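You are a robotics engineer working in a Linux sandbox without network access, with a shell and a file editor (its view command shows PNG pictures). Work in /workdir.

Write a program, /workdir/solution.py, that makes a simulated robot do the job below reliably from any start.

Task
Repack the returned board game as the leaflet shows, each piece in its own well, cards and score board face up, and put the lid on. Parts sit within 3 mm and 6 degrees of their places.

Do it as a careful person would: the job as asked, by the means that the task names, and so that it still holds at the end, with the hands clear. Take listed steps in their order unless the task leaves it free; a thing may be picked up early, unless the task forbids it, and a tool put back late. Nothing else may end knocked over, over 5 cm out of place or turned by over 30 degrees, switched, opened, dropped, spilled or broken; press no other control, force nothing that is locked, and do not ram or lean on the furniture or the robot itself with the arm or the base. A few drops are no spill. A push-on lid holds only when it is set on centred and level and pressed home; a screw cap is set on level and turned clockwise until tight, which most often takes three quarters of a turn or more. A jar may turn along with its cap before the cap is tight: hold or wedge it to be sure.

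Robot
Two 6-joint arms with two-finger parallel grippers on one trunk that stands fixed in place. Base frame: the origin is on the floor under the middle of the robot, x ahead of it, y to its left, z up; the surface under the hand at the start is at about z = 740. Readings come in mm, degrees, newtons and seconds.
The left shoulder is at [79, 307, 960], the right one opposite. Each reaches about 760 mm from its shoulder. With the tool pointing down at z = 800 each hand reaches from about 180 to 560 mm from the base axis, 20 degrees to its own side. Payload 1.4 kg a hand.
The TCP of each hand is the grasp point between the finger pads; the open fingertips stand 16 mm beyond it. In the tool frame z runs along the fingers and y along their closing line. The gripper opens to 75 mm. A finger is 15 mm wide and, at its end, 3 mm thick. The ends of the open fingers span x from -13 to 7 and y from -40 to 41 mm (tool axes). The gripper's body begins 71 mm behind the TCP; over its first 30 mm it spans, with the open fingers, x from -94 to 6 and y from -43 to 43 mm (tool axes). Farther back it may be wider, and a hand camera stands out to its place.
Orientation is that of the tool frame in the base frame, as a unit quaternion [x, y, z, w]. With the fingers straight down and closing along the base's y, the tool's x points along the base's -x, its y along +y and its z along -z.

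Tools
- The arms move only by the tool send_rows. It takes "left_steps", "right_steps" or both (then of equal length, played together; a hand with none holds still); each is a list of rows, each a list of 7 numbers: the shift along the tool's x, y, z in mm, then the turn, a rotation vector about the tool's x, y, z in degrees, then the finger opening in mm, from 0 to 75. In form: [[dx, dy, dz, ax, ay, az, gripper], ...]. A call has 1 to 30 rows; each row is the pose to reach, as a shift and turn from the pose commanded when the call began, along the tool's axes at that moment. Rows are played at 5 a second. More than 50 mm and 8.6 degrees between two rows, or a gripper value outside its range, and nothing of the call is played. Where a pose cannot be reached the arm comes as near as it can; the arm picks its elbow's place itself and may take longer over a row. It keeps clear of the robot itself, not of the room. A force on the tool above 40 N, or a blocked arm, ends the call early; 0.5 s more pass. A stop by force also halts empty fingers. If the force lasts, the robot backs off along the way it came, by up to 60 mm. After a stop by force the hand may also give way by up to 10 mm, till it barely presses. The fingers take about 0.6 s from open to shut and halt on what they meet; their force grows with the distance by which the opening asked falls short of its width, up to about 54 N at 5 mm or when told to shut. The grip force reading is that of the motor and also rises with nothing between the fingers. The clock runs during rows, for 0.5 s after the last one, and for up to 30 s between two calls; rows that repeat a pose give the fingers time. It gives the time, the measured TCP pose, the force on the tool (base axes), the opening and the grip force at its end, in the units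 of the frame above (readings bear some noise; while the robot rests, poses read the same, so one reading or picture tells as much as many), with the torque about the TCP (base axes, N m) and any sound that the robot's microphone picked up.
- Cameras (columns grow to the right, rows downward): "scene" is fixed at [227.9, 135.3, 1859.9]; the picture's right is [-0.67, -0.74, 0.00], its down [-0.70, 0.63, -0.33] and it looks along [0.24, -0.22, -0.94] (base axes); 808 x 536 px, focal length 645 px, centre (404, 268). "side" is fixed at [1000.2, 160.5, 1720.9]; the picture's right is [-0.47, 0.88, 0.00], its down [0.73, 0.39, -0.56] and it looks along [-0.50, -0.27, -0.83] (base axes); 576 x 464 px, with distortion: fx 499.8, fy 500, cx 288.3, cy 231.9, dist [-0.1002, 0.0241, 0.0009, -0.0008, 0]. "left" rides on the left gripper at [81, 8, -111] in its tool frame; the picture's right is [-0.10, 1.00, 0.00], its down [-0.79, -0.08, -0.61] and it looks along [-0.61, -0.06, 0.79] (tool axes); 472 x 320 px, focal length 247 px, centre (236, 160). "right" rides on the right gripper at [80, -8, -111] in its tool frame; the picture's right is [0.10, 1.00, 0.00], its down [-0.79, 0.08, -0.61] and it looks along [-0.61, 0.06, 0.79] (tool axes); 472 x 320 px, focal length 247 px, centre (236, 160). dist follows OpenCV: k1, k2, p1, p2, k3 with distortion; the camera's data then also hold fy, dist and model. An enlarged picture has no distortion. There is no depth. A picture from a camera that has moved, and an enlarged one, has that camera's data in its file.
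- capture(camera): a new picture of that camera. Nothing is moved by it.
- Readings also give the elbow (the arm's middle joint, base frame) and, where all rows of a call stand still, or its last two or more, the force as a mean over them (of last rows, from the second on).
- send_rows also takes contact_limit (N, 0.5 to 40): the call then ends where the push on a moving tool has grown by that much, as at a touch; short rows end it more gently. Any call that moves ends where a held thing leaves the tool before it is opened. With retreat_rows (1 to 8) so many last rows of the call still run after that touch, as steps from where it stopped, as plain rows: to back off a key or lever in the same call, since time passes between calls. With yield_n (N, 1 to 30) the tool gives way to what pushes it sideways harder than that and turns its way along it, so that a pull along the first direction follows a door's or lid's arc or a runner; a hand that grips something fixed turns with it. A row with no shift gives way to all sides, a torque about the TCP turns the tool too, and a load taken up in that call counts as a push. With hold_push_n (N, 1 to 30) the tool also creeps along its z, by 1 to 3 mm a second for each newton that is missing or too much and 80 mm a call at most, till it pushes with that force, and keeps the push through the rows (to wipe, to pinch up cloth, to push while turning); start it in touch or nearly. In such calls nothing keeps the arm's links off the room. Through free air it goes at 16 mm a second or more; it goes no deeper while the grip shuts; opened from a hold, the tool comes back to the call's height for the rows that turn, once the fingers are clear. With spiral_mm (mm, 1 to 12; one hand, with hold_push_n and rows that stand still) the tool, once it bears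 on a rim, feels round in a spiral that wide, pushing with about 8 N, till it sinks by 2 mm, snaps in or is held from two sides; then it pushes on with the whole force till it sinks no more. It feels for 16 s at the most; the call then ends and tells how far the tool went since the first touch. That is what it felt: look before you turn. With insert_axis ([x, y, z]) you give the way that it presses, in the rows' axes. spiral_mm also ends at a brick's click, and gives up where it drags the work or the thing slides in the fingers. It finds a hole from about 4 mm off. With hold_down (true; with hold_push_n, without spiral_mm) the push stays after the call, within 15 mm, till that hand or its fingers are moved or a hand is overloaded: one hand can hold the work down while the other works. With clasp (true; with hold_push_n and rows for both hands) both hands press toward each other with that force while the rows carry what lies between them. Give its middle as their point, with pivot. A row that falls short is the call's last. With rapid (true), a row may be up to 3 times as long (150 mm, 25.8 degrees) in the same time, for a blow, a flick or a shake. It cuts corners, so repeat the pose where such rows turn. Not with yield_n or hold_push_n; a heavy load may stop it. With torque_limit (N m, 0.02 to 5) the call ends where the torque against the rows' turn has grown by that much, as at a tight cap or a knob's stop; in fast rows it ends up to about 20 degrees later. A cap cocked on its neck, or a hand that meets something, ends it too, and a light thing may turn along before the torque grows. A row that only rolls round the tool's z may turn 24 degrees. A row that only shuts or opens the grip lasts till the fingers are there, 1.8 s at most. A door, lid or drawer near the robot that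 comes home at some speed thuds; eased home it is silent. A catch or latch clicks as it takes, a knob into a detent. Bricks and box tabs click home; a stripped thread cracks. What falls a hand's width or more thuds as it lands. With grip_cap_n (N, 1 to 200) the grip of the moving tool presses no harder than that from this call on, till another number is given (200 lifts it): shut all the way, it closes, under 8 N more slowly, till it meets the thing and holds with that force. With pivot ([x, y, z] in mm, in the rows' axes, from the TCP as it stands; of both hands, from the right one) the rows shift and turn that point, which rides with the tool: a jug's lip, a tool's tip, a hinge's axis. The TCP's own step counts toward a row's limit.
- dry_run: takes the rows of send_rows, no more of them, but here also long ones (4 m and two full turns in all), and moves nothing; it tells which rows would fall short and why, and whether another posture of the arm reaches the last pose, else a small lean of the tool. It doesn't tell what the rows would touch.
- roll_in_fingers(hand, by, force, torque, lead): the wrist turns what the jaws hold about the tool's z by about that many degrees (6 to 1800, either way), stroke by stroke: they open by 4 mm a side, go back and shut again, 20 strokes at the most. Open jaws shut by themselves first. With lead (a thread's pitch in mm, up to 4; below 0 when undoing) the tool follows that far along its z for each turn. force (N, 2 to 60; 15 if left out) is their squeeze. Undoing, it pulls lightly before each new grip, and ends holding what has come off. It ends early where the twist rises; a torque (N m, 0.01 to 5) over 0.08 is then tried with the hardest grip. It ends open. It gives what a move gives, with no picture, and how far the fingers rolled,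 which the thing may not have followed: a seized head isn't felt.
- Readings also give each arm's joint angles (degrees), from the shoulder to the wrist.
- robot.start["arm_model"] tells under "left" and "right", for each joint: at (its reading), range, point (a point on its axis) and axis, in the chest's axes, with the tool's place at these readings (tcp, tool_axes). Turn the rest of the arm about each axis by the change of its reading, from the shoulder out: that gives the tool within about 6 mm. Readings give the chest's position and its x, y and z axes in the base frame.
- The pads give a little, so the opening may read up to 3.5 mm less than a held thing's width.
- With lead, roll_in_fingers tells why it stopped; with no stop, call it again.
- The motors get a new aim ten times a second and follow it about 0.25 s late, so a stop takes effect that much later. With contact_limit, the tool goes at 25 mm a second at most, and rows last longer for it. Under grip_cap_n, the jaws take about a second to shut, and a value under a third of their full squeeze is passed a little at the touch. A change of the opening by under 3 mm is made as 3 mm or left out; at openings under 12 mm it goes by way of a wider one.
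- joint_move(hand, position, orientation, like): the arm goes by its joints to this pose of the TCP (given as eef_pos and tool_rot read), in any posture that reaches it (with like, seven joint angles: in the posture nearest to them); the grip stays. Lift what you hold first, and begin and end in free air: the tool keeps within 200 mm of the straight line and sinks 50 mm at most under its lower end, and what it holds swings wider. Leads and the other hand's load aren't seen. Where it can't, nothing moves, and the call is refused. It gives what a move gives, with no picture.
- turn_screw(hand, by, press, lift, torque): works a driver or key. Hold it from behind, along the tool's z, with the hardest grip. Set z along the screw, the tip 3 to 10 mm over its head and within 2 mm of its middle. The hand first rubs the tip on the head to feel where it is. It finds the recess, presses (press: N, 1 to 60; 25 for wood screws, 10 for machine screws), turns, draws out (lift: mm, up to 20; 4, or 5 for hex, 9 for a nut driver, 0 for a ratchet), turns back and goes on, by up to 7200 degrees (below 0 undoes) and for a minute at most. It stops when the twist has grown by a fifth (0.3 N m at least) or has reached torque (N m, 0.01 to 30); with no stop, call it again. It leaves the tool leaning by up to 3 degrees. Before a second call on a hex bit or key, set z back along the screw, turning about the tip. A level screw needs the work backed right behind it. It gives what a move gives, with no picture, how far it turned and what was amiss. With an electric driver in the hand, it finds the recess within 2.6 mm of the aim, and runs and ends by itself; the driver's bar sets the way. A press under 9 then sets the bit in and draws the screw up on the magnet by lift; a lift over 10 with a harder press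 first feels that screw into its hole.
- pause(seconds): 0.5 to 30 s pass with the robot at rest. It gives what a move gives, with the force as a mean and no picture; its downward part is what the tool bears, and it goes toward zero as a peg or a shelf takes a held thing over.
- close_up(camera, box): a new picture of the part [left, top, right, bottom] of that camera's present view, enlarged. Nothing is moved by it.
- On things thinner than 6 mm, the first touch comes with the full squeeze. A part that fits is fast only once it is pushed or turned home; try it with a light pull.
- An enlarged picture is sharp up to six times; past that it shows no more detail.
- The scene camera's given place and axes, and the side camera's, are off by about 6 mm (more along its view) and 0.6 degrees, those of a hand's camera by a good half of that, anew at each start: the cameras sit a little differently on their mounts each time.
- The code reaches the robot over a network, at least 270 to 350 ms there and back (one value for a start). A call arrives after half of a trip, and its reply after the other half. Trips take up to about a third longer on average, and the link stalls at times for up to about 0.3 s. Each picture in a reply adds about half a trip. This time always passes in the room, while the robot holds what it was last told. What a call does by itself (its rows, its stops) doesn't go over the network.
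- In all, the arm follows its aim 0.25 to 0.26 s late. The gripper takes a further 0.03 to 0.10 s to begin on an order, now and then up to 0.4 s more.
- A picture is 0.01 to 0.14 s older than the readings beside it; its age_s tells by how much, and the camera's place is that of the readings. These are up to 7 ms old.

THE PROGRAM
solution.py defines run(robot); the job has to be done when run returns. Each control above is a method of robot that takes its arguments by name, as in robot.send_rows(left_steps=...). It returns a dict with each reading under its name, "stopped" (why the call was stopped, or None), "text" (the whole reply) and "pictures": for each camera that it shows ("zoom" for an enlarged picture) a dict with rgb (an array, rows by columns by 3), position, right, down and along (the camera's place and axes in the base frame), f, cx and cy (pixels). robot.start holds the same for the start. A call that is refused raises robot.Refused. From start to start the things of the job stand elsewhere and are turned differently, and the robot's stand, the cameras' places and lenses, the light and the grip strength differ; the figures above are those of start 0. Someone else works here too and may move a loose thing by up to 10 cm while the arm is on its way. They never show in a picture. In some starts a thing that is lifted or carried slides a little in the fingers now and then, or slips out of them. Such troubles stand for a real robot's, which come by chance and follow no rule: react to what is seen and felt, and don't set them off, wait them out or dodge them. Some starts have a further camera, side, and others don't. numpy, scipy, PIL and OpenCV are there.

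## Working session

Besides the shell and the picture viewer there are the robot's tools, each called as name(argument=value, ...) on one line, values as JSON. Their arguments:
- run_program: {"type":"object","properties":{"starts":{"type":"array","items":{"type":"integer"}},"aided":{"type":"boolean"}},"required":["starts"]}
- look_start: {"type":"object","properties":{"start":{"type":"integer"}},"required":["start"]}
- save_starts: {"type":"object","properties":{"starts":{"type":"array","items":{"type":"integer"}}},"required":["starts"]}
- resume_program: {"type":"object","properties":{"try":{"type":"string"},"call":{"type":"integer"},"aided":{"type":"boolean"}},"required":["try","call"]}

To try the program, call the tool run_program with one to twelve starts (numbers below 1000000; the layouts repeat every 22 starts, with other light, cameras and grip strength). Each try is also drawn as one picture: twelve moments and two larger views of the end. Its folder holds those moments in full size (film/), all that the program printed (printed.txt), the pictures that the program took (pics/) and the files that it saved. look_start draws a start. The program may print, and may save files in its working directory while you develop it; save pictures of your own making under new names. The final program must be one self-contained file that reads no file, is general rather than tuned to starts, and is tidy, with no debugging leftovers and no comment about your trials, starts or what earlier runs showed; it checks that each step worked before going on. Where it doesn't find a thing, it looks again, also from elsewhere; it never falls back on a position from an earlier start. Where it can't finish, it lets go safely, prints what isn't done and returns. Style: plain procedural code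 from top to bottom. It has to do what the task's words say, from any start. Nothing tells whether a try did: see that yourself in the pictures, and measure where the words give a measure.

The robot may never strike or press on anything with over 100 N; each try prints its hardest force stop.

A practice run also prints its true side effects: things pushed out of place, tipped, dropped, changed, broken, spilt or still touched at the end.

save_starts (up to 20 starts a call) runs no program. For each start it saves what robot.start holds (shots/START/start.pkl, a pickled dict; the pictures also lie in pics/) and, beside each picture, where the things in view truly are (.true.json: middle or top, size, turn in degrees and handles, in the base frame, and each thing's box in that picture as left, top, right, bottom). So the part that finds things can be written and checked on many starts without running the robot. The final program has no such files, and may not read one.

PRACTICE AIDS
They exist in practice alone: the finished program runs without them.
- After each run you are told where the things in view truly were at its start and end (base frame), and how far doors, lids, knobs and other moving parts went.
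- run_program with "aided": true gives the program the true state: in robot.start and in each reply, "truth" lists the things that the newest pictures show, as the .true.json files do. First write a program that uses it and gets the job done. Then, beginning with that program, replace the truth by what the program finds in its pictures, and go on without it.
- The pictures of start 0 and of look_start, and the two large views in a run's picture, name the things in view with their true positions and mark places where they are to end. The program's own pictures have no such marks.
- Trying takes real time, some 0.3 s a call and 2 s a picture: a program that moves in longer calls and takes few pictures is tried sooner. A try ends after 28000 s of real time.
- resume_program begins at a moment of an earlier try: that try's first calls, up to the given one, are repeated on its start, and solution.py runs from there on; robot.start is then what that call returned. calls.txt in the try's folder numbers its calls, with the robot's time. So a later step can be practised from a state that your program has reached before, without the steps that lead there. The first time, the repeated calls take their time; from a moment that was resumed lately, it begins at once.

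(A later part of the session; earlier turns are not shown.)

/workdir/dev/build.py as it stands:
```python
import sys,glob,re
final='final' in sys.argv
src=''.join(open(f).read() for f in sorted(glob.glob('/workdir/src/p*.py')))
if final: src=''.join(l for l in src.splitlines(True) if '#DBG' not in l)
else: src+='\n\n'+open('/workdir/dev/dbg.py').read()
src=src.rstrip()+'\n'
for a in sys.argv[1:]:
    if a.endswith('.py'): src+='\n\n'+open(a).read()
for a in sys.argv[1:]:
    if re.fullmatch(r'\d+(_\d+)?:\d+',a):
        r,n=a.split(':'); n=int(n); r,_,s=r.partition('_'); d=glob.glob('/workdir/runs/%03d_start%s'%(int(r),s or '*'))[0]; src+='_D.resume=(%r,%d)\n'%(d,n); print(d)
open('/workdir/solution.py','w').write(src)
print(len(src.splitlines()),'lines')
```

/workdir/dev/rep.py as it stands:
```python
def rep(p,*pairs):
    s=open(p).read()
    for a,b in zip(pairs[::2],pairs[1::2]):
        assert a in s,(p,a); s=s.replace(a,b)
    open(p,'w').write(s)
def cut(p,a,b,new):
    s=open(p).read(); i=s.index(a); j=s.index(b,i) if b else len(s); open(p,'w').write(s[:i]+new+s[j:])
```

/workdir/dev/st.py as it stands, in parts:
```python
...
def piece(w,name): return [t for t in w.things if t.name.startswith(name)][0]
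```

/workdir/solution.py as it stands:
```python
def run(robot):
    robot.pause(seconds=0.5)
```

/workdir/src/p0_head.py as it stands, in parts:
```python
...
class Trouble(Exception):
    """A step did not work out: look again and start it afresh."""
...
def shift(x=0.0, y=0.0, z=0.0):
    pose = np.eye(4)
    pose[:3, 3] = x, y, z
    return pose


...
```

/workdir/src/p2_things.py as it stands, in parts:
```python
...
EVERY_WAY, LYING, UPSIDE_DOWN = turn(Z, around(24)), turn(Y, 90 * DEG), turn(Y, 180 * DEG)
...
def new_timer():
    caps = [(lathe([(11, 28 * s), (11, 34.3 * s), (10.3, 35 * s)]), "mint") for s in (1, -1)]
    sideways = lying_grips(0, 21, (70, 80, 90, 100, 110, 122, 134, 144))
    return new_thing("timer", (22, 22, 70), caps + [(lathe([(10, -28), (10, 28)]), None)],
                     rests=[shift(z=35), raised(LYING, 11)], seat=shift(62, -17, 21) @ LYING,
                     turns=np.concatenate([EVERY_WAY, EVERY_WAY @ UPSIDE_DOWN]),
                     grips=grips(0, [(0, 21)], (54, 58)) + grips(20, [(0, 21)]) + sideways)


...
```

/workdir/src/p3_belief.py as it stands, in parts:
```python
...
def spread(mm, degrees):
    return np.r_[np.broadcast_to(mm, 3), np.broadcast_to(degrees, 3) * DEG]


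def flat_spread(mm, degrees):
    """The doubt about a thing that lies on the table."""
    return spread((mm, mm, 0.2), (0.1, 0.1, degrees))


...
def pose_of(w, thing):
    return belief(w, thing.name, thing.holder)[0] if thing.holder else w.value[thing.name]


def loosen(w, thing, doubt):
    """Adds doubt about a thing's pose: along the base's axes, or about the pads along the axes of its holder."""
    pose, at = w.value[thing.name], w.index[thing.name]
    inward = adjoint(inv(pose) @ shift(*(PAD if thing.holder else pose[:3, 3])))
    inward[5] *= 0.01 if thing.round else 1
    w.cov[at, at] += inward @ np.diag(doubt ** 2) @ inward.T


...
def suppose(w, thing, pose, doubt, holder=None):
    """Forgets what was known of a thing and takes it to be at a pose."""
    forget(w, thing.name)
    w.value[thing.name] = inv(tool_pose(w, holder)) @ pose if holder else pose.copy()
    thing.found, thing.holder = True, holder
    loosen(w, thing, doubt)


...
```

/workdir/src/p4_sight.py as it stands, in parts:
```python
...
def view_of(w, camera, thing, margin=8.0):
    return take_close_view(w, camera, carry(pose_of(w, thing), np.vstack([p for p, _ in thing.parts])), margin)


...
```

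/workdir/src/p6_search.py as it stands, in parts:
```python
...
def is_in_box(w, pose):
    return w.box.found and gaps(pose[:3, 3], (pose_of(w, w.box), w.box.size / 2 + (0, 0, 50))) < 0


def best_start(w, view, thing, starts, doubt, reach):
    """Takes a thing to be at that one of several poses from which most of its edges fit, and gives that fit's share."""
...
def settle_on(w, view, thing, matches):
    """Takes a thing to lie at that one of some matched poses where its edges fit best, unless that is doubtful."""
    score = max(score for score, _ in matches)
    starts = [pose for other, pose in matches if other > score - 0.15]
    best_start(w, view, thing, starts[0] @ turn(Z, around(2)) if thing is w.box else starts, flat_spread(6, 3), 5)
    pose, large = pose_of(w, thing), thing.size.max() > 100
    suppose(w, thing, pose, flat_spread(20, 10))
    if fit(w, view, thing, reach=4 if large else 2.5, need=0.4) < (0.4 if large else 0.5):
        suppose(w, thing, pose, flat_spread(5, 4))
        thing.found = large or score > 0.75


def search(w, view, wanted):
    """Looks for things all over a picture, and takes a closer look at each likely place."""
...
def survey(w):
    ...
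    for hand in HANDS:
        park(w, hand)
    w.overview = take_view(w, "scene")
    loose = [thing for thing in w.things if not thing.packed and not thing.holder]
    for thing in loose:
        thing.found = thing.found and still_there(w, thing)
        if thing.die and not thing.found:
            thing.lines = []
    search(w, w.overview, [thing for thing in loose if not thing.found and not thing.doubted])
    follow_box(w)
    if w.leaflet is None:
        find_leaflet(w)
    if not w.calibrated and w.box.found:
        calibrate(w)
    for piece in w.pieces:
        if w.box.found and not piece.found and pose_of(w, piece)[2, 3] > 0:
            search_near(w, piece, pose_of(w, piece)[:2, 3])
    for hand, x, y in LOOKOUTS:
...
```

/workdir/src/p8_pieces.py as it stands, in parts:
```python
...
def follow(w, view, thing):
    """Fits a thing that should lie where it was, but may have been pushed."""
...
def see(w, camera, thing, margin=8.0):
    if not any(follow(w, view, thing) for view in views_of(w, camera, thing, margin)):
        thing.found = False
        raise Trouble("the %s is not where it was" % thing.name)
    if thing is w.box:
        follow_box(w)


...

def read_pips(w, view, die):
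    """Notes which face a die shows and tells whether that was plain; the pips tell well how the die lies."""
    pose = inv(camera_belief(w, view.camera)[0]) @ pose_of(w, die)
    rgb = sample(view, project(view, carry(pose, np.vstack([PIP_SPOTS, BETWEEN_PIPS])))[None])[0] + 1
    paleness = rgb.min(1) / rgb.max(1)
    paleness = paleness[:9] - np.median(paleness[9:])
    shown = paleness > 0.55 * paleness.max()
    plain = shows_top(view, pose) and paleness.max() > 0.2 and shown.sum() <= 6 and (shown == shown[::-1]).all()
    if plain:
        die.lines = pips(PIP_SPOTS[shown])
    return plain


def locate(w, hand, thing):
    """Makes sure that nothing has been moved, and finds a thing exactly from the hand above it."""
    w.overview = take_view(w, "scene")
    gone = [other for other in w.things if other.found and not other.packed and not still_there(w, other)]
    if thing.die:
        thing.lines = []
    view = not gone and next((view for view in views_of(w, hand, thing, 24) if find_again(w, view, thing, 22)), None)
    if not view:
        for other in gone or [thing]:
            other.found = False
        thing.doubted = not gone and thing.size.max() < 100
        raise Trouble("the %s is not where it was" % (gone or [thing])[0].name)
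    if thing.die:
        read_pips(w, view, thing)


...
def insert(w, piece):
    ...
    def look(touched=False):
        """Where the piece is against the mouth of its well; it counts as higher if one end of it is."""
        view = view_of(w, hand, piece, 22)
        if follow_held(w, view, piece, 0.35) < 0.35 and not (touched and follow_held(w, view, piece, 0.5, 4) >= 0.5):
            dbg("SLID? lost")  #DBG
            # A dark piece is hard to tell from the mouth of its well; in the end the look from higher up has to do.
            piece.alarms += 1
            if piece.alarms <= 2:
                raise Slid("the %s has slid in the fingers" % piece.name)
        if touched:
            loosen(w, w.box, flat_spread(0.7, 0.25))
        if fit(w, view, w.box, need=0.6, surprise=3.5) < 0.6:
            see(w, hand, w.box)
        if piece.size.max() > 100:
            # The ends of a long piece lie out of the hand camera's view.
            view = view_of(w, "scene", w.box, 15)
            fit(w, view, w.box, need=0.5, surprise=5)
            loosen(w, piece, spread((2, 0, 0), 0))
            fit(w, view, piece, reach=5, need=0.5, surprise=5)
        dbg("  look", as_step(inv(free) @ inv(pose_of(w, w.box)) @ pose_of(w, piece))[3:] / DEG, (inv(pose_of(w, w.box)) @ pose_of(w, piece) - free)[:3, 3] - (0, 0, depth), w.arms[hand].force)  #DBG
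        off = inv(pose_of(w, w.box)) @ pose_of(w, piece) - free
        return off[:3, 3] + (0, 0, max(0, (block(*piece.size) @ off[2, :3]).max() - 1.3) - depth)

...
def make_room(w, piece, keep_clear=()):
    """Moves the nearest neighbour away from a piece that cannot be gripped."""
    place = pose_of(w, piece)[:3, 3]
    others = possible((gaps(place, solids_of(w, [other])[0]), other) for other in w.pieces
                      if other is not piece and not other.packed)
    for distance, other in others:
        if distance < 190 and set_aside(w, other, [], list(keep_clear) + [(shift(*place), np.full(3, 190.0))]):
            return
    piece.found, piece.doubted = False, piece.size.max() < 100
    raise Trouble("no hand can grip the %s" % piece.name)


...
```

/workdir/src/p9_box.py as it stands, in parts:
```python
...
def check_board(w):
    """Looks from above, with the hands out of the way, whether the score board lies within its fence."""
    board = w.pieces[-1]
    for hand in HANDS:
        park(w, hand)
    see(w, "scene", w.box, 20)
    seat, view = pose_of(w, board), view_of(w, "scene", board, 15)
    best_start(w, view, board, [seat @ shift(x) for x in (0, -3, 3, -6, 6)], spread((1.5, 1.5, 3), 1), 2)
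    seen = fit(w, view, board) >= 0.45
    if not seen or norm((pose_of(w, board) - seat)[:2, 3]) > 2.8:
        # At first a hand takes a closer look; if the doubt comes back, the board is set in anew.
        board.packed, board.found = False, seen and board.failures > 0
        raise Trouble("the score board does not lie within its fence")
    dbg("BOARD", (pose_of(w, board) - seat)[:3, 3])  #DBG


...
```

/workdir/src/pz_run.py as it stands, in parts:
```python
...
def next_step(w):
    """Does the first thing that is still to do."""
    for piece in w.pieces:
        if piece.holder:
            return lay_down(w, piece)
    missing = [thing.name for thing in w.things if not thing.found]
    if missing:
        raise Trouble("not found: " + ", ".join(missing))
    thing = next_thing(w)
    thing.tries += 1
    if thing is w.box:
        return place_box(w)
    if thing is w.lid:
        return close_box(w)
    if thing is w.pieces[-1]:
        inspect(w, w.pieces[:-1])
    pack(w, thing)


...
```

View /workdir/v/a.png

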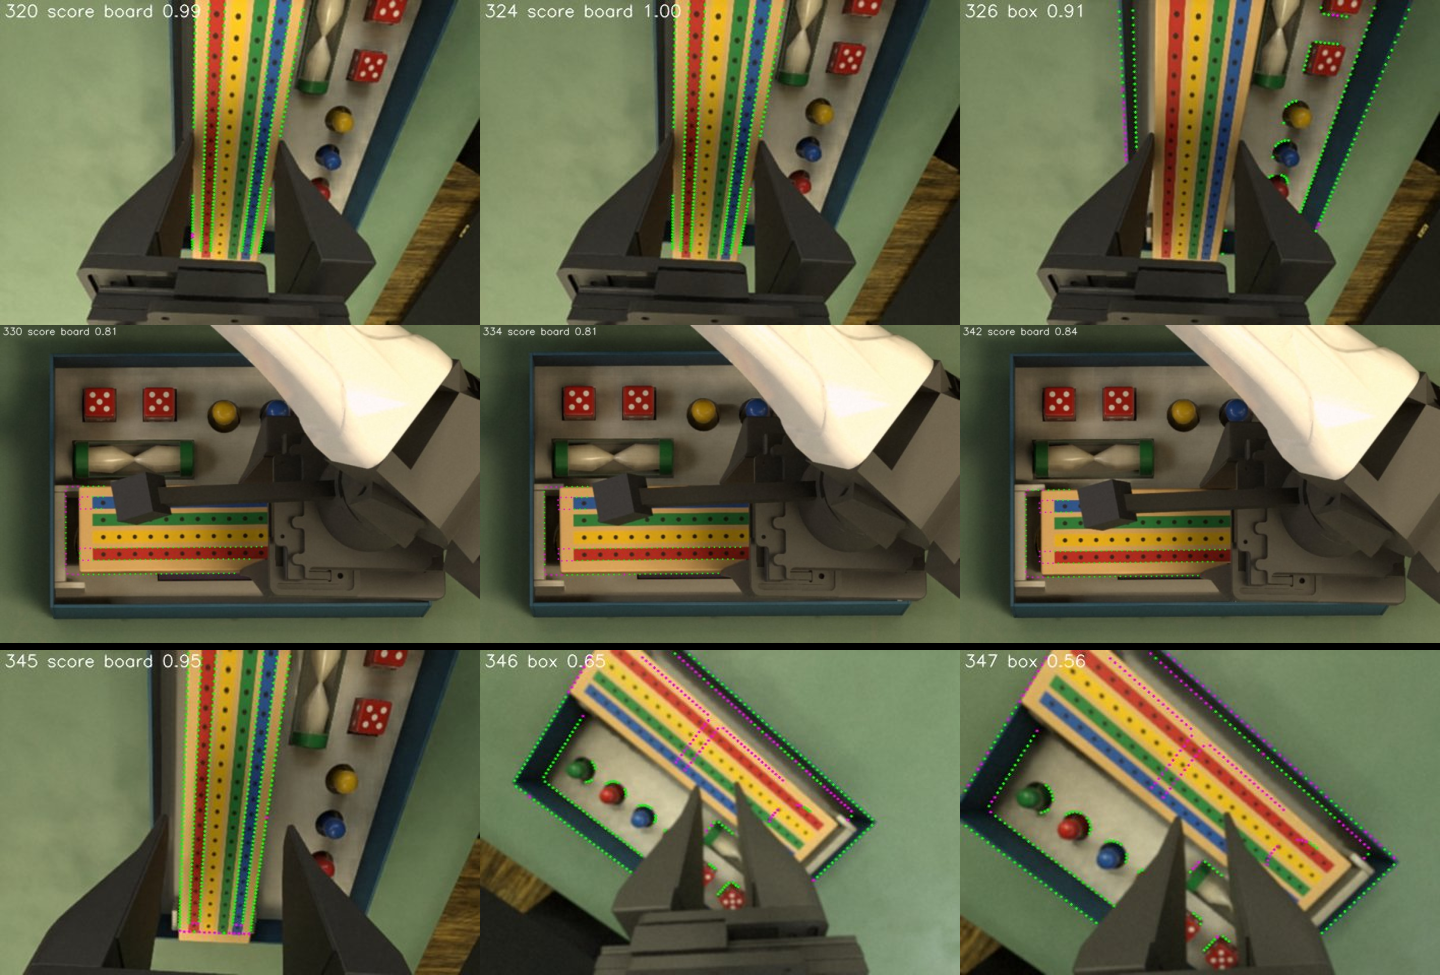

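```bash
cd /workdir && cat > dev/e.py <<'EOF'
from rep import *
rep('src/p6_search.py', """    if fit(w, view, thing, reach=4 if large else 2.5, need=0.4) < (0.4 if large else 0.5):
        suppose(w, thing, pose, flat_spread(5, 4))
        thing.found = large or score > 0.75
""", """    # The edge of the mat, with the floor beyond it, may pass for one side of a large thing, but not for all of them.
    reach, points = (4, 90) if large else (2.5, 0)
    if fit(w, view, thing, reach=reach, need=np.inf) >= 0.5 and thing.support > points:
        fit(w, view, thing, reach=reach)
    else:
        suppose(w, thing, pose, flat_spread(5, 4))
        thing.found = score > 0.75 and not large
""", """    search(w, w.overview, [thing for thing in loose if not thing.found and not thing.doubted])
""", """    if w.pieces[-1].packed and not w.lid.found and is_in_box(w, pose_of(w, w.lid)):
        w.lid.found = follow(w, view_of(w, "scene", w.lid, 40), w.lid)
    search(w, w.overview, [thing for thing in loose if not thing.found and not thing.doubted])
""")
rep('src/p2_things.py', "seat=shift(62, -17, 21) @ LYING", "seat=shift(62, -17, 20.3) @ LYING")
rep('src/p8_pieces.py', """            loosen(w, piece, spread((2, 0, 0), 0))
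            fit(w, view, piece, reach=5, need=0.5, surprise=5)
""", """            fit_lengthwise(w, view, piece)
""", """def read_pips(""", '''def fit_lengthwise(w, view, board):
    """Fits the score board, which may have slid along its length, and tells whether it was seen."""
    lengthwise = w.index[board.name].start
    w.cov[lengthwise, lengthwise] += 4 ** 2
    start = max((pose_of(w, board) @ shift(mm) for mm in (0, -4, 4, -8, 8, -12, 12)),
                key=lambda start: fit(w, view, board, start, need=np.inf, surprise=5))
    return fit(w, view, board, start, surprise=5) >= 0.45


def read_pips(''', "thing.doubted = not gone and thing.size.max() < 100", "thing.doubted = not gone and thing in w.pieces",
"piece.found, piece.doubted = False, piece.size.max() < 100", "piece.found, piece.doubted = False, piece in w.pieces")
rep('src/p9_box.py', """    seat, view = pose_of(w, board), view_of(w, "scene", board, 15)
    best_start(w, view, board, [seat @ shift(x) for x in (0, -3, 3, -6, 6)], spread((1.5, 1.5, 3), 1), 2)
    seen = fit(w, view, board) >= 0.45
""", """    seat = pose_of(w, board)
    suppose(w, board, seat, spread((1.5, 1.5, 3), 1))
    seen = fit_lengthwise(w, view_of(w, "scene", board, 20), board)
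""")
rep('src/pz_run.py', """    if thing is w.pieces[-1]:
""", """    if thing is w.pieces[-1] and not is_in_box(w, pose_of(w, thing)):
""")
EOF
python dev/e.py; grep -n "Record" src/p0_head.py; sed -n 1,40p src/p0_head.py; grep -n "== state" runs/062_start137/log.txt | sed -n 18,26p; cat dev/dbg.py | head -60
```

```text
12:from types import SimpleNamespace as Record
"""Repack a board game as its leaflet shows and put the lid on.

The program finds the things in the pictures, measures how far the arms and
cameras lie from their readings, pulls the box within reach of both hands, sets
each piece into its well under the eye of the hand camera, and lifts the lid on
between both hands. Every step is checked, and is done again if it went wrong.

Lengths are in mm and angles in radians. Poses are 4x4 matrices.
"""
from contextlib import suppress
from itertools import islice, product
from types import SimpleNamespace as Record

import cv2
import numpy as np
from numpy.linalg import inv, norm
from scipy.linalg import block_diag
from scipy.spatial.transform import Rotation

DEG = np.pi / 180
TABLE = 740.0
HANDS = {"left": 1, "right": -1}
X, Y, Z = 0, 1, 2


class Trouble(Exception):
    """A step did not work out: look again and start it afresh."""


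class Slid(Trouble):
    """A piece has slid in the fingers: the step has to be planned anew."""


# ---------------------------------------------------------------- geometry

def shift(x=0.0, y=0.0, z=0.0):
    pose = np.eye(4)
    pose[:3, 3] = x, y, z
    return pose

524:== state 533
556:== state 568
615:== state 597
671:== state 623
732:== state 650
794:== state 679
854:== state 705
915:== state 732
import os as _os, pickle as _pickle, time as _time
_D=Record(n=0,log=None,save=True,last=None,keep=True,t0=_time.time())
np.set_printoptions(precision=2,suppress=True,linewidth=200)
def dbg(*a):
    if _D.log is None: _D.log=open('log.txt','w') if _D.save else open('/dev/null','w')
    print(*a,*(['t=%.0f/%.0f'%(getattr(_D,'clock',0),_time.time()-_D.t0)] if a and str(a[0]).isupper() else []),file=_D.log,flush=True)
def dbg_fit(w,view,thing,L):
    if L['need']==np.inf and _D.save: return
    _D.n+=1; _D.last=L
    st=as_step(inv(L['expected'])@L['pose']); R=L['world'][:3,:3]
    dbg('  fit',_D.n,view.camera,thing.name,'f%d n%d share %.2f'%(view.f,len(L['points']),L['share']),'step',R@st[:3],R@st[3:]/DEG,'chi %.1f'%np.sqrt(st@inv(L['prior'])@st),'' if L['share']>=L['need'] else 'REJECT')
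    im=np.clip(view.rgb[...,::-1],0,255).astype(np.uint8).copy()
    for u,e,c in zip(project(view,carry(L['pose'],L['points'])),L['errors'],L['clear']):
        cv2.circle(im,(int(u[0]*4-2),int(u[1]*4-2)),3,(0,255,0) if abs(e)<L['tolerance'] and c>.3 else (255,0,255),-1,cv2.LINE_AA,2)
    cv2.putText(im,'%d %s %.2f'%(_D.n,thing.name,L['share']),(4,16),0,.55,(255,255,255),1,cv2.LINE_AA)
    _D.im=im
    if _D.save:
        _os.makedirs('dbg',exist_ok=True); cv2.imwrite('dbg/%04d.jpg'%_D.n,im,[1,85])
        if _D.keep: _pickle.dump(dict(view=Record(**{**view.__dict__,'rgb':np.round(view.rgb).astype(np.uint8)}),name=thing.name,pose=L['pose'],expected=L['expected'],prior=L['prior'],outlines=L['outlines'],camera=L['camera'],solids=L['solids'],share=L['share'],held=thing.holder,width={h:a.width for h,a in w.arms.items()},mount=w.value.get(view.camera)),open('dbg/%04d.pkl'%_D.n,'wb'))
def dbg_play(w,paths,reply):
    for h in paths:
        e=as_step(inv(w.arms[h].command)@read_pose(reply,h))
        bad=reply['stopped'] or [k for k in reply if 'out of reach' in k]
        if bad or norm(reply[h+'_wrist_force'])>14: dbg('  play',h,'t=%.0f'%reply['clock'],'err',w.arms[h].command[:3,:3]@e[:3],'F',reply[h+'_wrist_force'],bad or '')
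    _D.clock=reply['clock']
    if _D.save:
        with open('joints.txt','a') as f:
            for h in paths: print(_D.calls,h,len(paths[h]),*np.round(commanded_joints(w,h)/DEG,3),*np.round(w.arms[h].joints/DEG,3),*reply[h+'_wrist_force'],*np.round(tool_pose(w,h)[:3,3],2),file=f)
def dbg_state(w):
    for h in HANDS: dbg(h,'off',w.value[h+' offset']/DEG,'base',as_step(shift(*-shoulder(h))@w.value[h+' base'])/spread(1,1),'mount',w.value[h][:3,3],'given',w.arms[h].mount[:3,3])
    for t in w.things: dbg('   ',t.name,t.found and (pose_of(w,t)[:3,3],round(yaw_of(pose_of(w,t))/DEG,1),round(pose_of(w,t)[2,2],2)),'packed' if t.packed else '')
    dbg('leaflet',w.leaflet and (w.leaflet[0][:3,3],yaw_of(w.leaflet[0])/DEG,w.leaflet[1]))

_D.resume=None
class _Count:
    def __init__(s,robot):
        s._r=robot; s._n=0; s.start=robot.start; s.Refused=robot.Refused
        if _D.resume: s._n=_D.resume[1]; s.start=_pickle.load(open(_D.resume[0]+'/state/start.pkl','rb'))
        _os.makedirs('state',exist_ok=True); _pickle.dump({k:v for k,v in s.start.items()},open('state/start.pkl','wb'))
    def __getattr__(s,k):
        f=getattr(s._r,k)
        def g(**kw):
            s._n+=1; _D.calls=s._n
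            r=f(**kw)
            for key in r:
                if 'sound' in key or 'heard' in key: dbg('  sound',key,r[key])
            return r
        return g
_STATIC=('parts','marks','solids','rests','turns','grips','seat','rim','size','edges','kinds','round')
def dbg_save(w):
    d={k:v for k,v in w.__dict__.items() if k not in ('robot','box','lid','pieces','things')}
    th=[{k:v for k,v in t.__dict__.items() if k not in _STATIC} for t in w.things]
    _pickle.dump((d,th),open('state/%04d.pkl'%w.robot._n,'wb')); dbg('== state',w.robot._n)
def dbg_load(w):
    if not _D.resume: return True
    d,th=_pickle.load(open('%s/state/%04d.pkl'%_D.resume,'rb')); w.__dict__.update(d)
    for t,x in zip(w.things,th): t.__dict__.update(x)
    for h in HANDS:
        if h+' bend' not in w.value: add_unknown(w,h+' bend',np.zeros(6),np.zeros(6))
    return False
```

```bash
cd /workdir && cat > dev/x.py <<'EOF'
_old_load=dbg_load
def dbg_load(w):
    _old_load(w); w.lid.found=False
    return True
EOF
python dev/build.py dev/x.py 62_137:597
```

```text
/workdir/runs/062_start137
2650 lines
```

resume_program(try="062_start137", call=597)

```text
start 137: the program ran to its end; ended at 1427 s after 321 calls; force stops 0; side effects: none; picture: runs/064_start137/film.png
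truly, at the start (base frame, mm): blue game box middle [460.0, 24.0, 764.0], turned -174.0 degrees; game pawn middle [640.0, 166.0, 756.0], turned 39.0 degrees; game pawn middle [556.0, 210.0, 756.0], turned -7.0 degrees; game pawn middle [664.0, 309.0, 756.0], turned 54.0 degrees; game pawn middle [402.0, 301.0, 756.0], turned -106.0 degrees; game die middle [461.0, 216.0, 749.0], turned 132.0 degrees; game die middle [474.0, 167.0, 749.0], turned -23.0 degrees; sand timer middle [590.0, 408.0, 775.0], turned 32.0 degrees; token tub middle [625.0, 224.0, 753.0], turned 102.0 degrees; card pack middle [390.0, 184.0, 749.0], turned 48.0 degrees; card pack middle [533.0, 341.0, 749.0], turned 83.0 degrees; score board middle [352.0, -128.0, 746.0], turned 10.0 degrees; picture lid middle [586.0, -270.0, 756.0], turned -98.0 degrees
truly, at the end (base frame, mm): blue game box middle [319.0, 2.0, 764.0], turned 92.0 degrees; game pawn middle [365.0, -82.0, 761.0], turned 43.0 degrees; game pawn middle [363.0, -49.0, 761.0], turned 9.0 degrees; game pawn middle [363.0, -18.0, 761.0], turned -49.0 degrees; game pawn middle [362.0, 13.0, 761.0], turned 151.0 degrees; game die middle [369.0, 50.0, 762.0], turned -178.0 degrees; game die middle [367.0, 85.0, 762.0], turned -88.0 degrees; sand timer middle [335.0, 65.0, 761.0], turned 1.0 degrees; token tub middle [286.0, 81.0, 759.0], turned -105.0 degrees; card pack middle [289.0, -62.0, 763.0], turned -89.0 degrees; card pack middle [287.0, 16.0, 763.0], turned 92.0 degrees; score board middle [288.0, 1.0, 778.0], turned 91.0 degrees; picture lid middle [320.0, 2.0, 774.0], turned 91.0 degrees
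Trouble: the score board is not where it was.
Trouble: the score board is not where it was.
The game is packed and its lid is on.
```

```bash
cd /workdir && grep -n "TROUBLE\|PACK\|STAGE\|DRAG\|BOX\|NEAR\|SEAT score\|^search\|BOARD\|score board\| look" runs/064_start137/log.txt | cut -c1-150 | head -70; python dev/build.py 62_139:549
```

```text
1:search scene lid [ 460. -612.  756.] -> lid [('lid', [0.69])]
2:search scene lid [ 580. -276.  756.] -> lid [('lid', [0.62])]
18:    score board (array([ 399.46, -283.01,  746.05]), np.float64(-2.9), np.float64(1.0)) 
55:PACK score board 0.0 right 0.0 t=932/305
56:  again score board [0.59, 0.48] [0.46, 0.44, 0.58]
57:  fit 25 right score board f320 n354 share 0.58 step [2.17 1.03 3.75] [-0.15 -0.44  1.96] chi 3.9 
58:  fit 26 right score board f303 n345 share 0.48 step [0.69 0.72 1.6 ] [-0.12 -0.09  0.06] chi 2.3 REJECT
59:  fit 27 right score board f303 n343 share 0.48 step [1.   0.81 2.47] [-0.15 -0.2   0.08] chi 3.0 REJECT
60:  again score board [0.79, 0.55] [0.43, 0.47, 0.48]
61:  fit 28 right score board f303 n343 share 0.48 step [0.68 0.91 3.32] [-0.16 -0.3   0.16] chi 3.9 REJECT
62:TROUBLE the score board is not where it was t=944/310
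63:search scene score board [ 382. -282.  746.] -> score board [('score board', [0.42])]
64:  fit 29 scene score board f2166 n431 share 0.87 step [ 3.38 -0.54  1.13] [-0.18  0.    0.99] chi 1.5 
79:    score board (array([ 400.42, -282.48,  746.05]), np.float64(-2.8), np.float64(1.0)) 
116:PACK score board 0.3 right 10.0 t=970/321
117:  again score board [0.61, 0.45] [0.51, 0.32, 0.59]
118:  fit 53 right score board f339 n339 share 0.59 step [2.11 2.43 2.76] [-0.04 -0.35  2.07] chi 3.4 
119:  fit 54 right score board f325 n330 share 0.48 step [0.84 0.04 1.49] [-0.1  -0.18 -0.23] chi 2.2 REJECT
120:  fit 55 right score board f325 n328 share 0.46 step [1.67 0.21 3.02] [-0.12 -0.43 -0.15] chi 3.8 REJECT
121:  again score board [0.81, 0.51] [0.37, 0.34, 0.33]
122:  fit 56 right score board f325 n330 share 0.37 step [0.13 0.41 4.04] [-0.11 -0.55  0.02] chi 4.9 REJECT
123:TROUBLE the score board is not where it was t=980/326
124:search scene score board [ 388. -282.  746.] -> score board [('score board', [0.42])]
125:  fit 57 scene score board f2168 n431 share 0.87 step [ 2.5  -0.22  0.95] [-0.15 -0.    0.98] chi 1.3 
140:    score board (array([ 400.54, -282.18,  746.05]), np.float64(-2.8), np.float64(1.0)) 
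177:PACK score board 0.7 right 10.0 t=1006/337
178:  again score board [0.56, 0.53] [0.57, 0.48, 0.59]
179:  fit 81 right score board f303 n370 share 0.59 step [0.92 2.21 2.34] [ 0.01 -0.25  2.39] chi 2.9 
180:  fit 82 right score board f247 n336 share 0.54 step [0.38 0.37 1.58] [-0.12 -0.07 -0.3 ] chi 2.7 REJECT
181:  fit 83 right score board f247 n326 share 0.56 step [0.65 0.45 2.45] [-0.11 -0.17 -0.31] chi 3.0 
182:  fit 84 right score board f247 n304 share 0.57 step [ 0.73 -0.22  1.47] [-0.09 -0.21 -0.07] chi 2.1 
185:  fit 85 right score board f247 n223 share 1.00 step [-1.39 -0.08  6.79] [-0.43  3.11  0.53] chi 2.6 
188:  fit 86 right score board f247 n223 share 1.00 step [ 0.06 -0.04  0.14] [-0.32  0.03 -0.05] chi 0.5 
190:  fit 87 right score board f247 n223 share 1.00 step [-0.   -0.04  0.1 ] [-0.31  0.03 -0.05] chi 0.5 
191:  fit 88 right score board f247 n223 share 0.96 step [-0.02 -0.05  0.12] [ 0.07  0.19 -0.05] chi 0.3 
193:  fit 89 right score board f247 n223 share 0.96 step [-0.02  0.01  0.06] [ 0.02  0.16 -0.04] chi 0.4 
196:  fit 92 right score board f247 n223 share 1.00 step [ 0.02 -0.02 -0.04] [ 0.05 -0.12  0.  ] chi 0.3 
199:  fit 95 scene score board f2172 n55 share 1.00 step [-0.07  6.67 -0.1 ] [-0.04 -0.29 -0.01] chi 1.4 
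200:  look [ 0.   -1.12 -0.16] [ 7.24 -0.26  1.35] [-2.5 -4.   2.2]
201:  fit 96 right score board f247 n217 share 1.00 step [ 0.01 -0.    0.02] [ 0.03 -0.04 -0.  ] chi 0.1 
204:  fit 99 scene score board f2170 n55 share 1.00 step [ 0.07  0.03 -0.17] [-0.07 -0.24  0.01] chi 0.7 
205:  look [-0.23 -1.41  0.  ] [ 0.09 -0.68  0.36] [ 1.3  1.9 -3.6]
206:  fit 100 right score board f247 n218 share 1.00 step [-0.   -0.01  0.02] [ 0.06  0.01 -0.02] chi 0.1 
209:  fit 103 scene score board f2172 n54 share 1.00 step [ 0.02  0.06 -0.15] [-0.04  0.05 -0.  ] chi 0.3 
210:  look [-0.38 -1.76 -0.09] [ 1.86 -1.73 -4.02] [-4.1 -7.3  1.5]
211:  fit 104 right score board f247 n218 share 1.00 step [0.   0.   0.04] [ 0.02 -0.03 -0.  ] chi 0.1 
214:  fit 107 scene score board f2170 n57 share 1.00 step [-0.   -0.1  -0.11] [ 0.01  0.03 -0.04] chi 0.4 
215:  look [-0.47 -0.43 -0.56] [ 1.   -1.46  1.87] [-2.6 -3.8  1.4]
216:  fit 108 right score board f247 n218 share 1.00 step [0.   0.   0.03] [ 0.01 -0.02  0.  ] chi 0.1 
219:  fit 111 scene score board f2170 n61 share 1.00 step [ 0.   -0.02 -0.09] [-0.04  0.04 -0.01] chi 0.2 
220:  look [-0.56 -0.85  0.24] [ 1.1  -0.63  2.26] [ 3.8  8.4 -2.1]
221:  fit 112 right score board f247 n218 share 1.00 step [0.   0.   0.02] [ 0.03 -0.03  0.  ] chi 0.1 
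224:  fit 115 scene score board f2170 n62 share 1.00 step [ 0.01  0.03 -0.06] [-0.03  0.08  0.  ] chi 0.2 
225:  look [-0.55 -0.91  0.24] [ 1.28 -0.76  2.23] [ 0.   0.6 -2.1]
226:  fit 116 right score board f247 n218 share 1.00 step [-0. -0.  0.] [ 0.03 -0.01 -0.01] chi 0.1 
229:  fit 119 scene score board f2171 n60 share 1.00 step [ 0.02  0.15 -0.08] [-0.03  0.03 -0.02] chi 0.3 
230:  look [-0.88 -1.44  0.2 ] [ 1.61 -1.15 -4.03] [-0.2  0.5  2.7]
231:  fit 120 right score board f247 n218 share 1.00 step [-0.    0.    0.01] [ 0.01 -0.05  0.  ] chi 0.1 
234:  fit 123 scene score board f2170 n59 share 1.00 step [-0.02 -0.07 -0.09] [-0.02  0.07 -0.03] chi 0.4 
235:  look [-1.16 -1.97  0.03] [ 0.42 -1.73  2.56] [ 3.3  9.4 -3.2]
236:  fit 124 right score board f247 n218 share 1.00 step [0.   0.01 0.03] [-0.01 -0.04  0.01] chi 0.1 
239:  fit 127 scene score board f2170 n62 share 1.00 step [-0.04 -0.24 -0.05] [-0.05  0.04 -0.02] chi 0.4 
240:  look [-0.96 -0.47 -0.06] [-1.48 -0.51 -0.64] [ 5.1  8.8 -3.7]
241:  fit 128 right score board f247 n218 share 1.00 step [ 0.01 -0.    0.02] [ 0.06 -0.02 -0.  ] chi 0.1 
244:  fit 131 scene score board f2172 n60 share 1.00 step [ 0.    0.27 -0.04] [-0.02  0.   -0.03] chi 0.3 
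245:  look [-1.26 -0.79 -0.26] [ 0.24 -1.25 -6.62] [ 0.4 -0.9  2. ]
248:  fit 134 right score board f247 n345 share 1.00 step [0.55 0.01 0.46] [ 0.21 -0.17 -0.54] chi 0.9 
249:SEAT score board True 1.0 [ 0.   -0.55  0.41]  t=1087/387
253:  fit 137 scene score board f3306 n426 share 0.99 step [ 0.34 -1.07  2.34] [-0.16 -0.01 -0.61] chi 1.1 
254:BOARD [ 0.34 -1.08  2.29] t=1095/391
/workdir/runs/062_start139
2644 lines
```

resume_program(try="062_start139", call=549)

```text
start 139: the program ran to its end; ended at 1124 s after 144 calls; force stops 0; side effects: none; picture: runs/065_start139/film.png
truly, at the start (base frame, mm): blue game box middle [580.0, -120.0, 764.0], turned 167.0 degrees; game pawn middle [546.0, 90.0, 756.0], turned 152.0 degrees; game pawn middle [377.0, -43.0, 756.0], turned 109.0 degrees; game pawn middle [434.0, 143.0, 756.0], turned 149.0 degrees; game pawn middle [383.0, 257.0, 756.0], turned -129.0 degrees; game die middle [463.0, 36.0, 749.0], turned 137.0 degrees; game die middle [408.0, -157.0, 749.0], turned -93.0 degrees; sand timer middle [515.0, 17.0, 775.0], turned 14.0 degrees; token tub middle [382.0, 142.0, 753.0], turned 11.0 degrees; card pack middle [662.0, 82.0, 749.0], turned -130.0 degrees; card pack middle [520.0, 385.0, 749.0], turned 15.0 degrees; score board middle [302.0, -349.0, 746.0], turned -73.0 degrees; picture lid middle [579.0, -392.0, 756.0], turned -84.0 degrees
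truly, at the end (base frame, mm): blue game box middle [324.0, -6.0, 764.0], turned -90.0 degrees; game pawn middle [280.0, 80.0, 761.0], turned -149.0 degrees; game pawn middle [280.0, 49.0, 761.0], turned 64.0 degrees; game pawn middle [280.0, 18.0, 761.0], turned 90.0 degrees; game pawn middle [280.0, -13.0, 761.0], turned -175.0 degrees; game die middle [273.0, -87.0, 762.0], turned 90.0 degrees; sand timer middle [306.0, -67.0, 761.0], turned 180.0 degrees; token tub middle [356.0, -83.0, 759.0], turned 26.0 degrees; card pack middle [355.0, 57.0, 763.0], turned 90.0 degrees; card pack middle [355.0, -20.0, 763.0], turned -90.0 degrees; score board middle [355.0, -5.0, 778.0], turned -90.0 degrees; picture lid middle [325.0, -6.0, 774.0], turned -90.0 degrees
The game is packed and its lid is on.
```

```bash
cd /workdir && grep -n "score board\| look\|SLID" runs/065_start139/log.txt | cut -c1-150 | sed -n 8,24p; cat > dev/e.py <<'EOF'
from rep import *
rep('src/p8_pieces.py', """        thing.found = False
        raise Trouble("the %s is not where it was" % thing.name)
""", """        thing.found, thing.doubted = False, thing in w.pieces and thing.failures > 0
        raise Trouble("the %s is not where it was" % thing.name)
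""")
EOF
python dev/e.py; echo "
def close_box(w): raise SystemExit" >> dev/x.py; python dev/build.py dev/x.py 62_137:597
```

```text
46:  fit 29 right score board f247 n306 share 0.97 step [-0.06 -5.8   2.  ] [-25.3    0.27  -0.32] chi 2.8 
48:SLID [ 4.84  0.01  6.2   0.12 -0.7   0.51] t=940/289
49:  fit 30 right score board f247 n308 share 0.96 step [-0.03 -0.06  0.06] [-0.34  0.08 -0.01] chi 0.1 
51:  fit 31 right score board f247 n307 share 0.96 step [-0.03 -0.03  0.05] [-0.28  0.06 -0.02] chi 0.4 
52:  fit 32 right score board f247 n307 share 0.96 step [ 0.01 -0.    0.02] [-0.   -0.07  0.  ] chi 0.1 
54:  fit 33 right score board f247 n307 share 0.96 step [ 0.01 -0.    0.02] [-0.   -0.06  0.  ] chi 0.1 
57:  fit 36 right score board f247 n308 share 0.98 step [ 0.04  0.01 -0.04] [ 0.23 -0.3   0.01] chi 0.6 
60:  fit 39 scene score board f4301 n125 share 0.96 step [-0.01  4.84  0.03] [-0.09  0.29 -0.02] chi 1.2 
61:  look [0.5  1.09 0.19] [-5.59 -0.49  2.69] [ 0.  -1.   1.7]
62:  fit 40 right score board f247 n300 share 0.99 step [0.01 0.01 0.01] [ 0.08 -0.11  0.01] chi 0.3 
65:  fit 43 scene score board f4303 n125 share 0.98 step [-0.07 -0.03 -0.01] [-0.06  0.11  0.03] chi 0.5 
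66:  look [0.52 1.27 0.34] [-0.76 -1.24  1.27] [ 7.   8.1 -2.4]
67:  fit 44 right score board f247 n301 share 0.98 step [ 0.01  0.01 -0.  ] [ 0.08 -0.08 -0.  ] chi 0.2 
70:  fit 47 scene score board f4303 n123 share 0.99 step [-0.07  0.3   0.03] [-0.11  0.07  0.01] chi 0.6 
71:  look [ 0.75  1.5  -0.03] [-0.46 -0.49  1.43] [0.4 1.6 1.6]
72:  fit 48 right score board f247 n300 share 0.98 step [ 0.02  0.   -0.01] [ 0.03 -0.09 -0.01] chi 0.3 
75:  fit 51 scene score board f4298 n124 share 0.92 step [-0.06 -2.21 -0.05] [-0.09  0.02 -0.03] chi 0.7 
/workdir/runs/062_start137
2652 lines
```

resume_program(try="062_start137", call=597)

```text
start 137: the program ran to its end; ended at 1049 s after 87 calls; force stops 0; side effects: none; picture: runs/066_start137/film.png
truly, at the start (base frame, mm): blue game box middle [460.0, 24.0, 764.0], turned -174.0 degrees; game pawn middle [640.0, 166.0, 756.0], turned 39.0 degrees; game pawn middle [556.0, 210.0, 756.0], turned -7.0 degrees; game pawn middle [664.0, 309.0, 756.0], turned 54.0 degrees; game pawn middle [402.0, 301.0, 756.0], turned -106.0 degrees; game die middle [461.0, 216.0, 749.0], turned 132.0 degrees; game die middle [474.0, 167.0, 749.0], turned -23.0 degrees; sand timer middle [590.0, 408.0, 775.0], turned 32.0 degrees; token tub middle [625.0, 224.0, 753.0], turned 102.0 degrees; card pack middle [390.0, 184.0, 749.0], turned 48.0 degrees; card pack middle [533.0, 341.0, 749.0], turned 83.0 degrees; score board middle [352.0, -128.0, 746.0], turned 10.0 degrees; picture lid middle [586.0, -270.0, 756.0], turned -98.0 degrees
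truly, at the end (base frame, mm): blue game box middle [319.0, 6.0, 764.0], turned 91.0 degrees; game pawn middle [363.0, -80.0, 761.0], turned 42.0 degrees; game pawn middle [361.0, -47.0, 761.0], turned 8.0 degrees; game pawn middle [361.0, -16.0, 761.0], turned -50.0 degrees; game pawn middle [360.0, 15.0, 761.0], turned 151.0 degrees; game die middle [368.0, 52.0, 762.0], turned -180.0 degrees; game die middle [367.0, 88.0, 762.0], turned -89.0 degrees; sand timer middle [334.0, 68.0, 761.0], turned 1.0 degrees; token tub middle [285.0, 84.0, 759.0], turned -106.0 degrees; card pack middle [288.0, -58.0, 763.0], turned -89.0 degrees; card pack middle [286.0, 19.0, 763.0], turned 91.0 degrees; score board middle [287.0, 6.0, 778.0], turned 91.0 degrees; picture lid middle [586.0, -270.0, 756.0], turned -98.0 degrees
Trouble: the score board is not where it was.
```

```bash
cd /workdir && grep -n "TROUBLE\|PACK\|STAGE\|DRAG\|BOX\|NEAR\|SEAT score\|^search\|BOARD\|score board\| look" runs/066_start137/log.txt | cut -c1-150 | head -40; python dev/build.py
```

```text
1:search scene lid [ 460. -612.  756.] -> lid [('lid', [0.69])]
2:search scene lid [ 580. -276.  756.] -> lid [('lid', [0.62])]
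18:    score board (array([ 399.45, -283.02,  746.05]), np.float64(-2.9), np.float64(1.0)) 
55:PACK score board 0.0 right 0.0 t=932/11
56:  again score board [0.59, 0.49] [0.45, 0.41, 0.57]
57:  fit 25 right score board f321 n355 share 0.57 step [2.23 1.05 3.78] [-0.15 -0.45  1.95] chi 3.9 
58:  fit 26 right score board f304 n348 share 0.47 step [0.43 0.89 1.57] [-0.14 -0.07  0.06] chi 2.5 REJECT
59:  fit 27 right score board f304 n347 share 0.48 step [1.56 0.98 2.47] [-0.15 -0.2   0.1 ] chi 3.0 REJECT
60:  again score board [0.79, 0.54] [0.41, 0.47, 0.48]
61:  fit 28 right score board f304 n346 share 0.48 step [2.23 1.06 3.36] [-0.16 -0.32  0.16] chi 4.0 REJECT
62:TROUBLE the score board is not where it was t=944/15
63:NEAR score board 0.68 1.0 [ 410.31 -279.33  767.89] [0. 0. 1.] t=956/38
64:  fit 29 right score board f373 n416 share 1.00 step [-2.67 -0.37 -5.  ] [-0.62 -9.49 -0.22] chi 0.9 
65:  fit 30 right score board f390 n381 share 1.00 step [ 0.92 -0.96 -0.64] [-0.42 -0.   -0.18] chi 1.5 
66:NEAR score board [ 408.18 -280.45  762.4 ] [-0.16  0.02  0.99] t=984/45
81:    score board (array([ 408.18, -280.45,  762.4 ]), np.float64(-0.4), np.float64(0.99)) 
121:PACK score board 0.4 right 10.0 t=1004/57
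122:  again score board [0.71] [0.95, 0.98]
123:  fit 56 right score board f341 n352 share 0.98 step [-1.72 -0.19 -0.16] [-0.05  0.25 -0.09] chi 0.7 
124:  fit 57 right score board f350 n345 share 0.99 step [ 0.61  0.84 -0.11] [ 0.15 -0.1   0.16] chi 1.3 
125:  fit 58 right score board f305 n341 share 0.99 step [ 0.14 -0.4  -0.59] [-0.03 -0.05 -0.04] chi 1.2 
128:  fit 59 right score board f247 n309 share 0.92 step [-0.35 -0.11 -0.02] [ 0.12 -0.29 -0.35] chi 0.7 
130:  fit 60 right score board f247 n312 share 0.93 step [-0.1  -0.11 -0.  ] [ 0.17 -0.23 -0.33] chi 0.6 
131:  fit 61 right score board f247 n311 share 0.95 step [-0.01  0.01  0.04] [-0.2   0.22  0.01] chi 0.3 
133:  fit 62 right score board f247 n313 share 0.96 step [-0.01  0.03  0.03] [-0.19  0.19  0.01] chi 0.4 
136:  fit 65 right score board f247 n309 share 0.97 step [ 0.02 -0.16 -0.06] [ 0.29 -0.14  0.02] chi 0.5 
139:  look [-0.44  0.23  0.05] [ 0.37 -0.5   1.1 ] [ 4.2  6.1 -3.4]
140:  fit 68 right score board f247 n309 share 0.98 step [-0.    0.08  0.01] [ 0.09 -0.03 -0.01] chi 0.1 
143:  look [-0.55  0.14  0.02] [ 1.02 -0.79 -6.25] [-0.4 -0.7  2.5]
146:  fit 73 right score board f324 n349 share 0.99 step [0.37 0.76 0.71] [ 0.74 -0.47  0.04] chi 1.5 
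147:SEAT score board True 0.99 [ 0.75 -0.37  0.67]  t=1048/82
2643 lines
```

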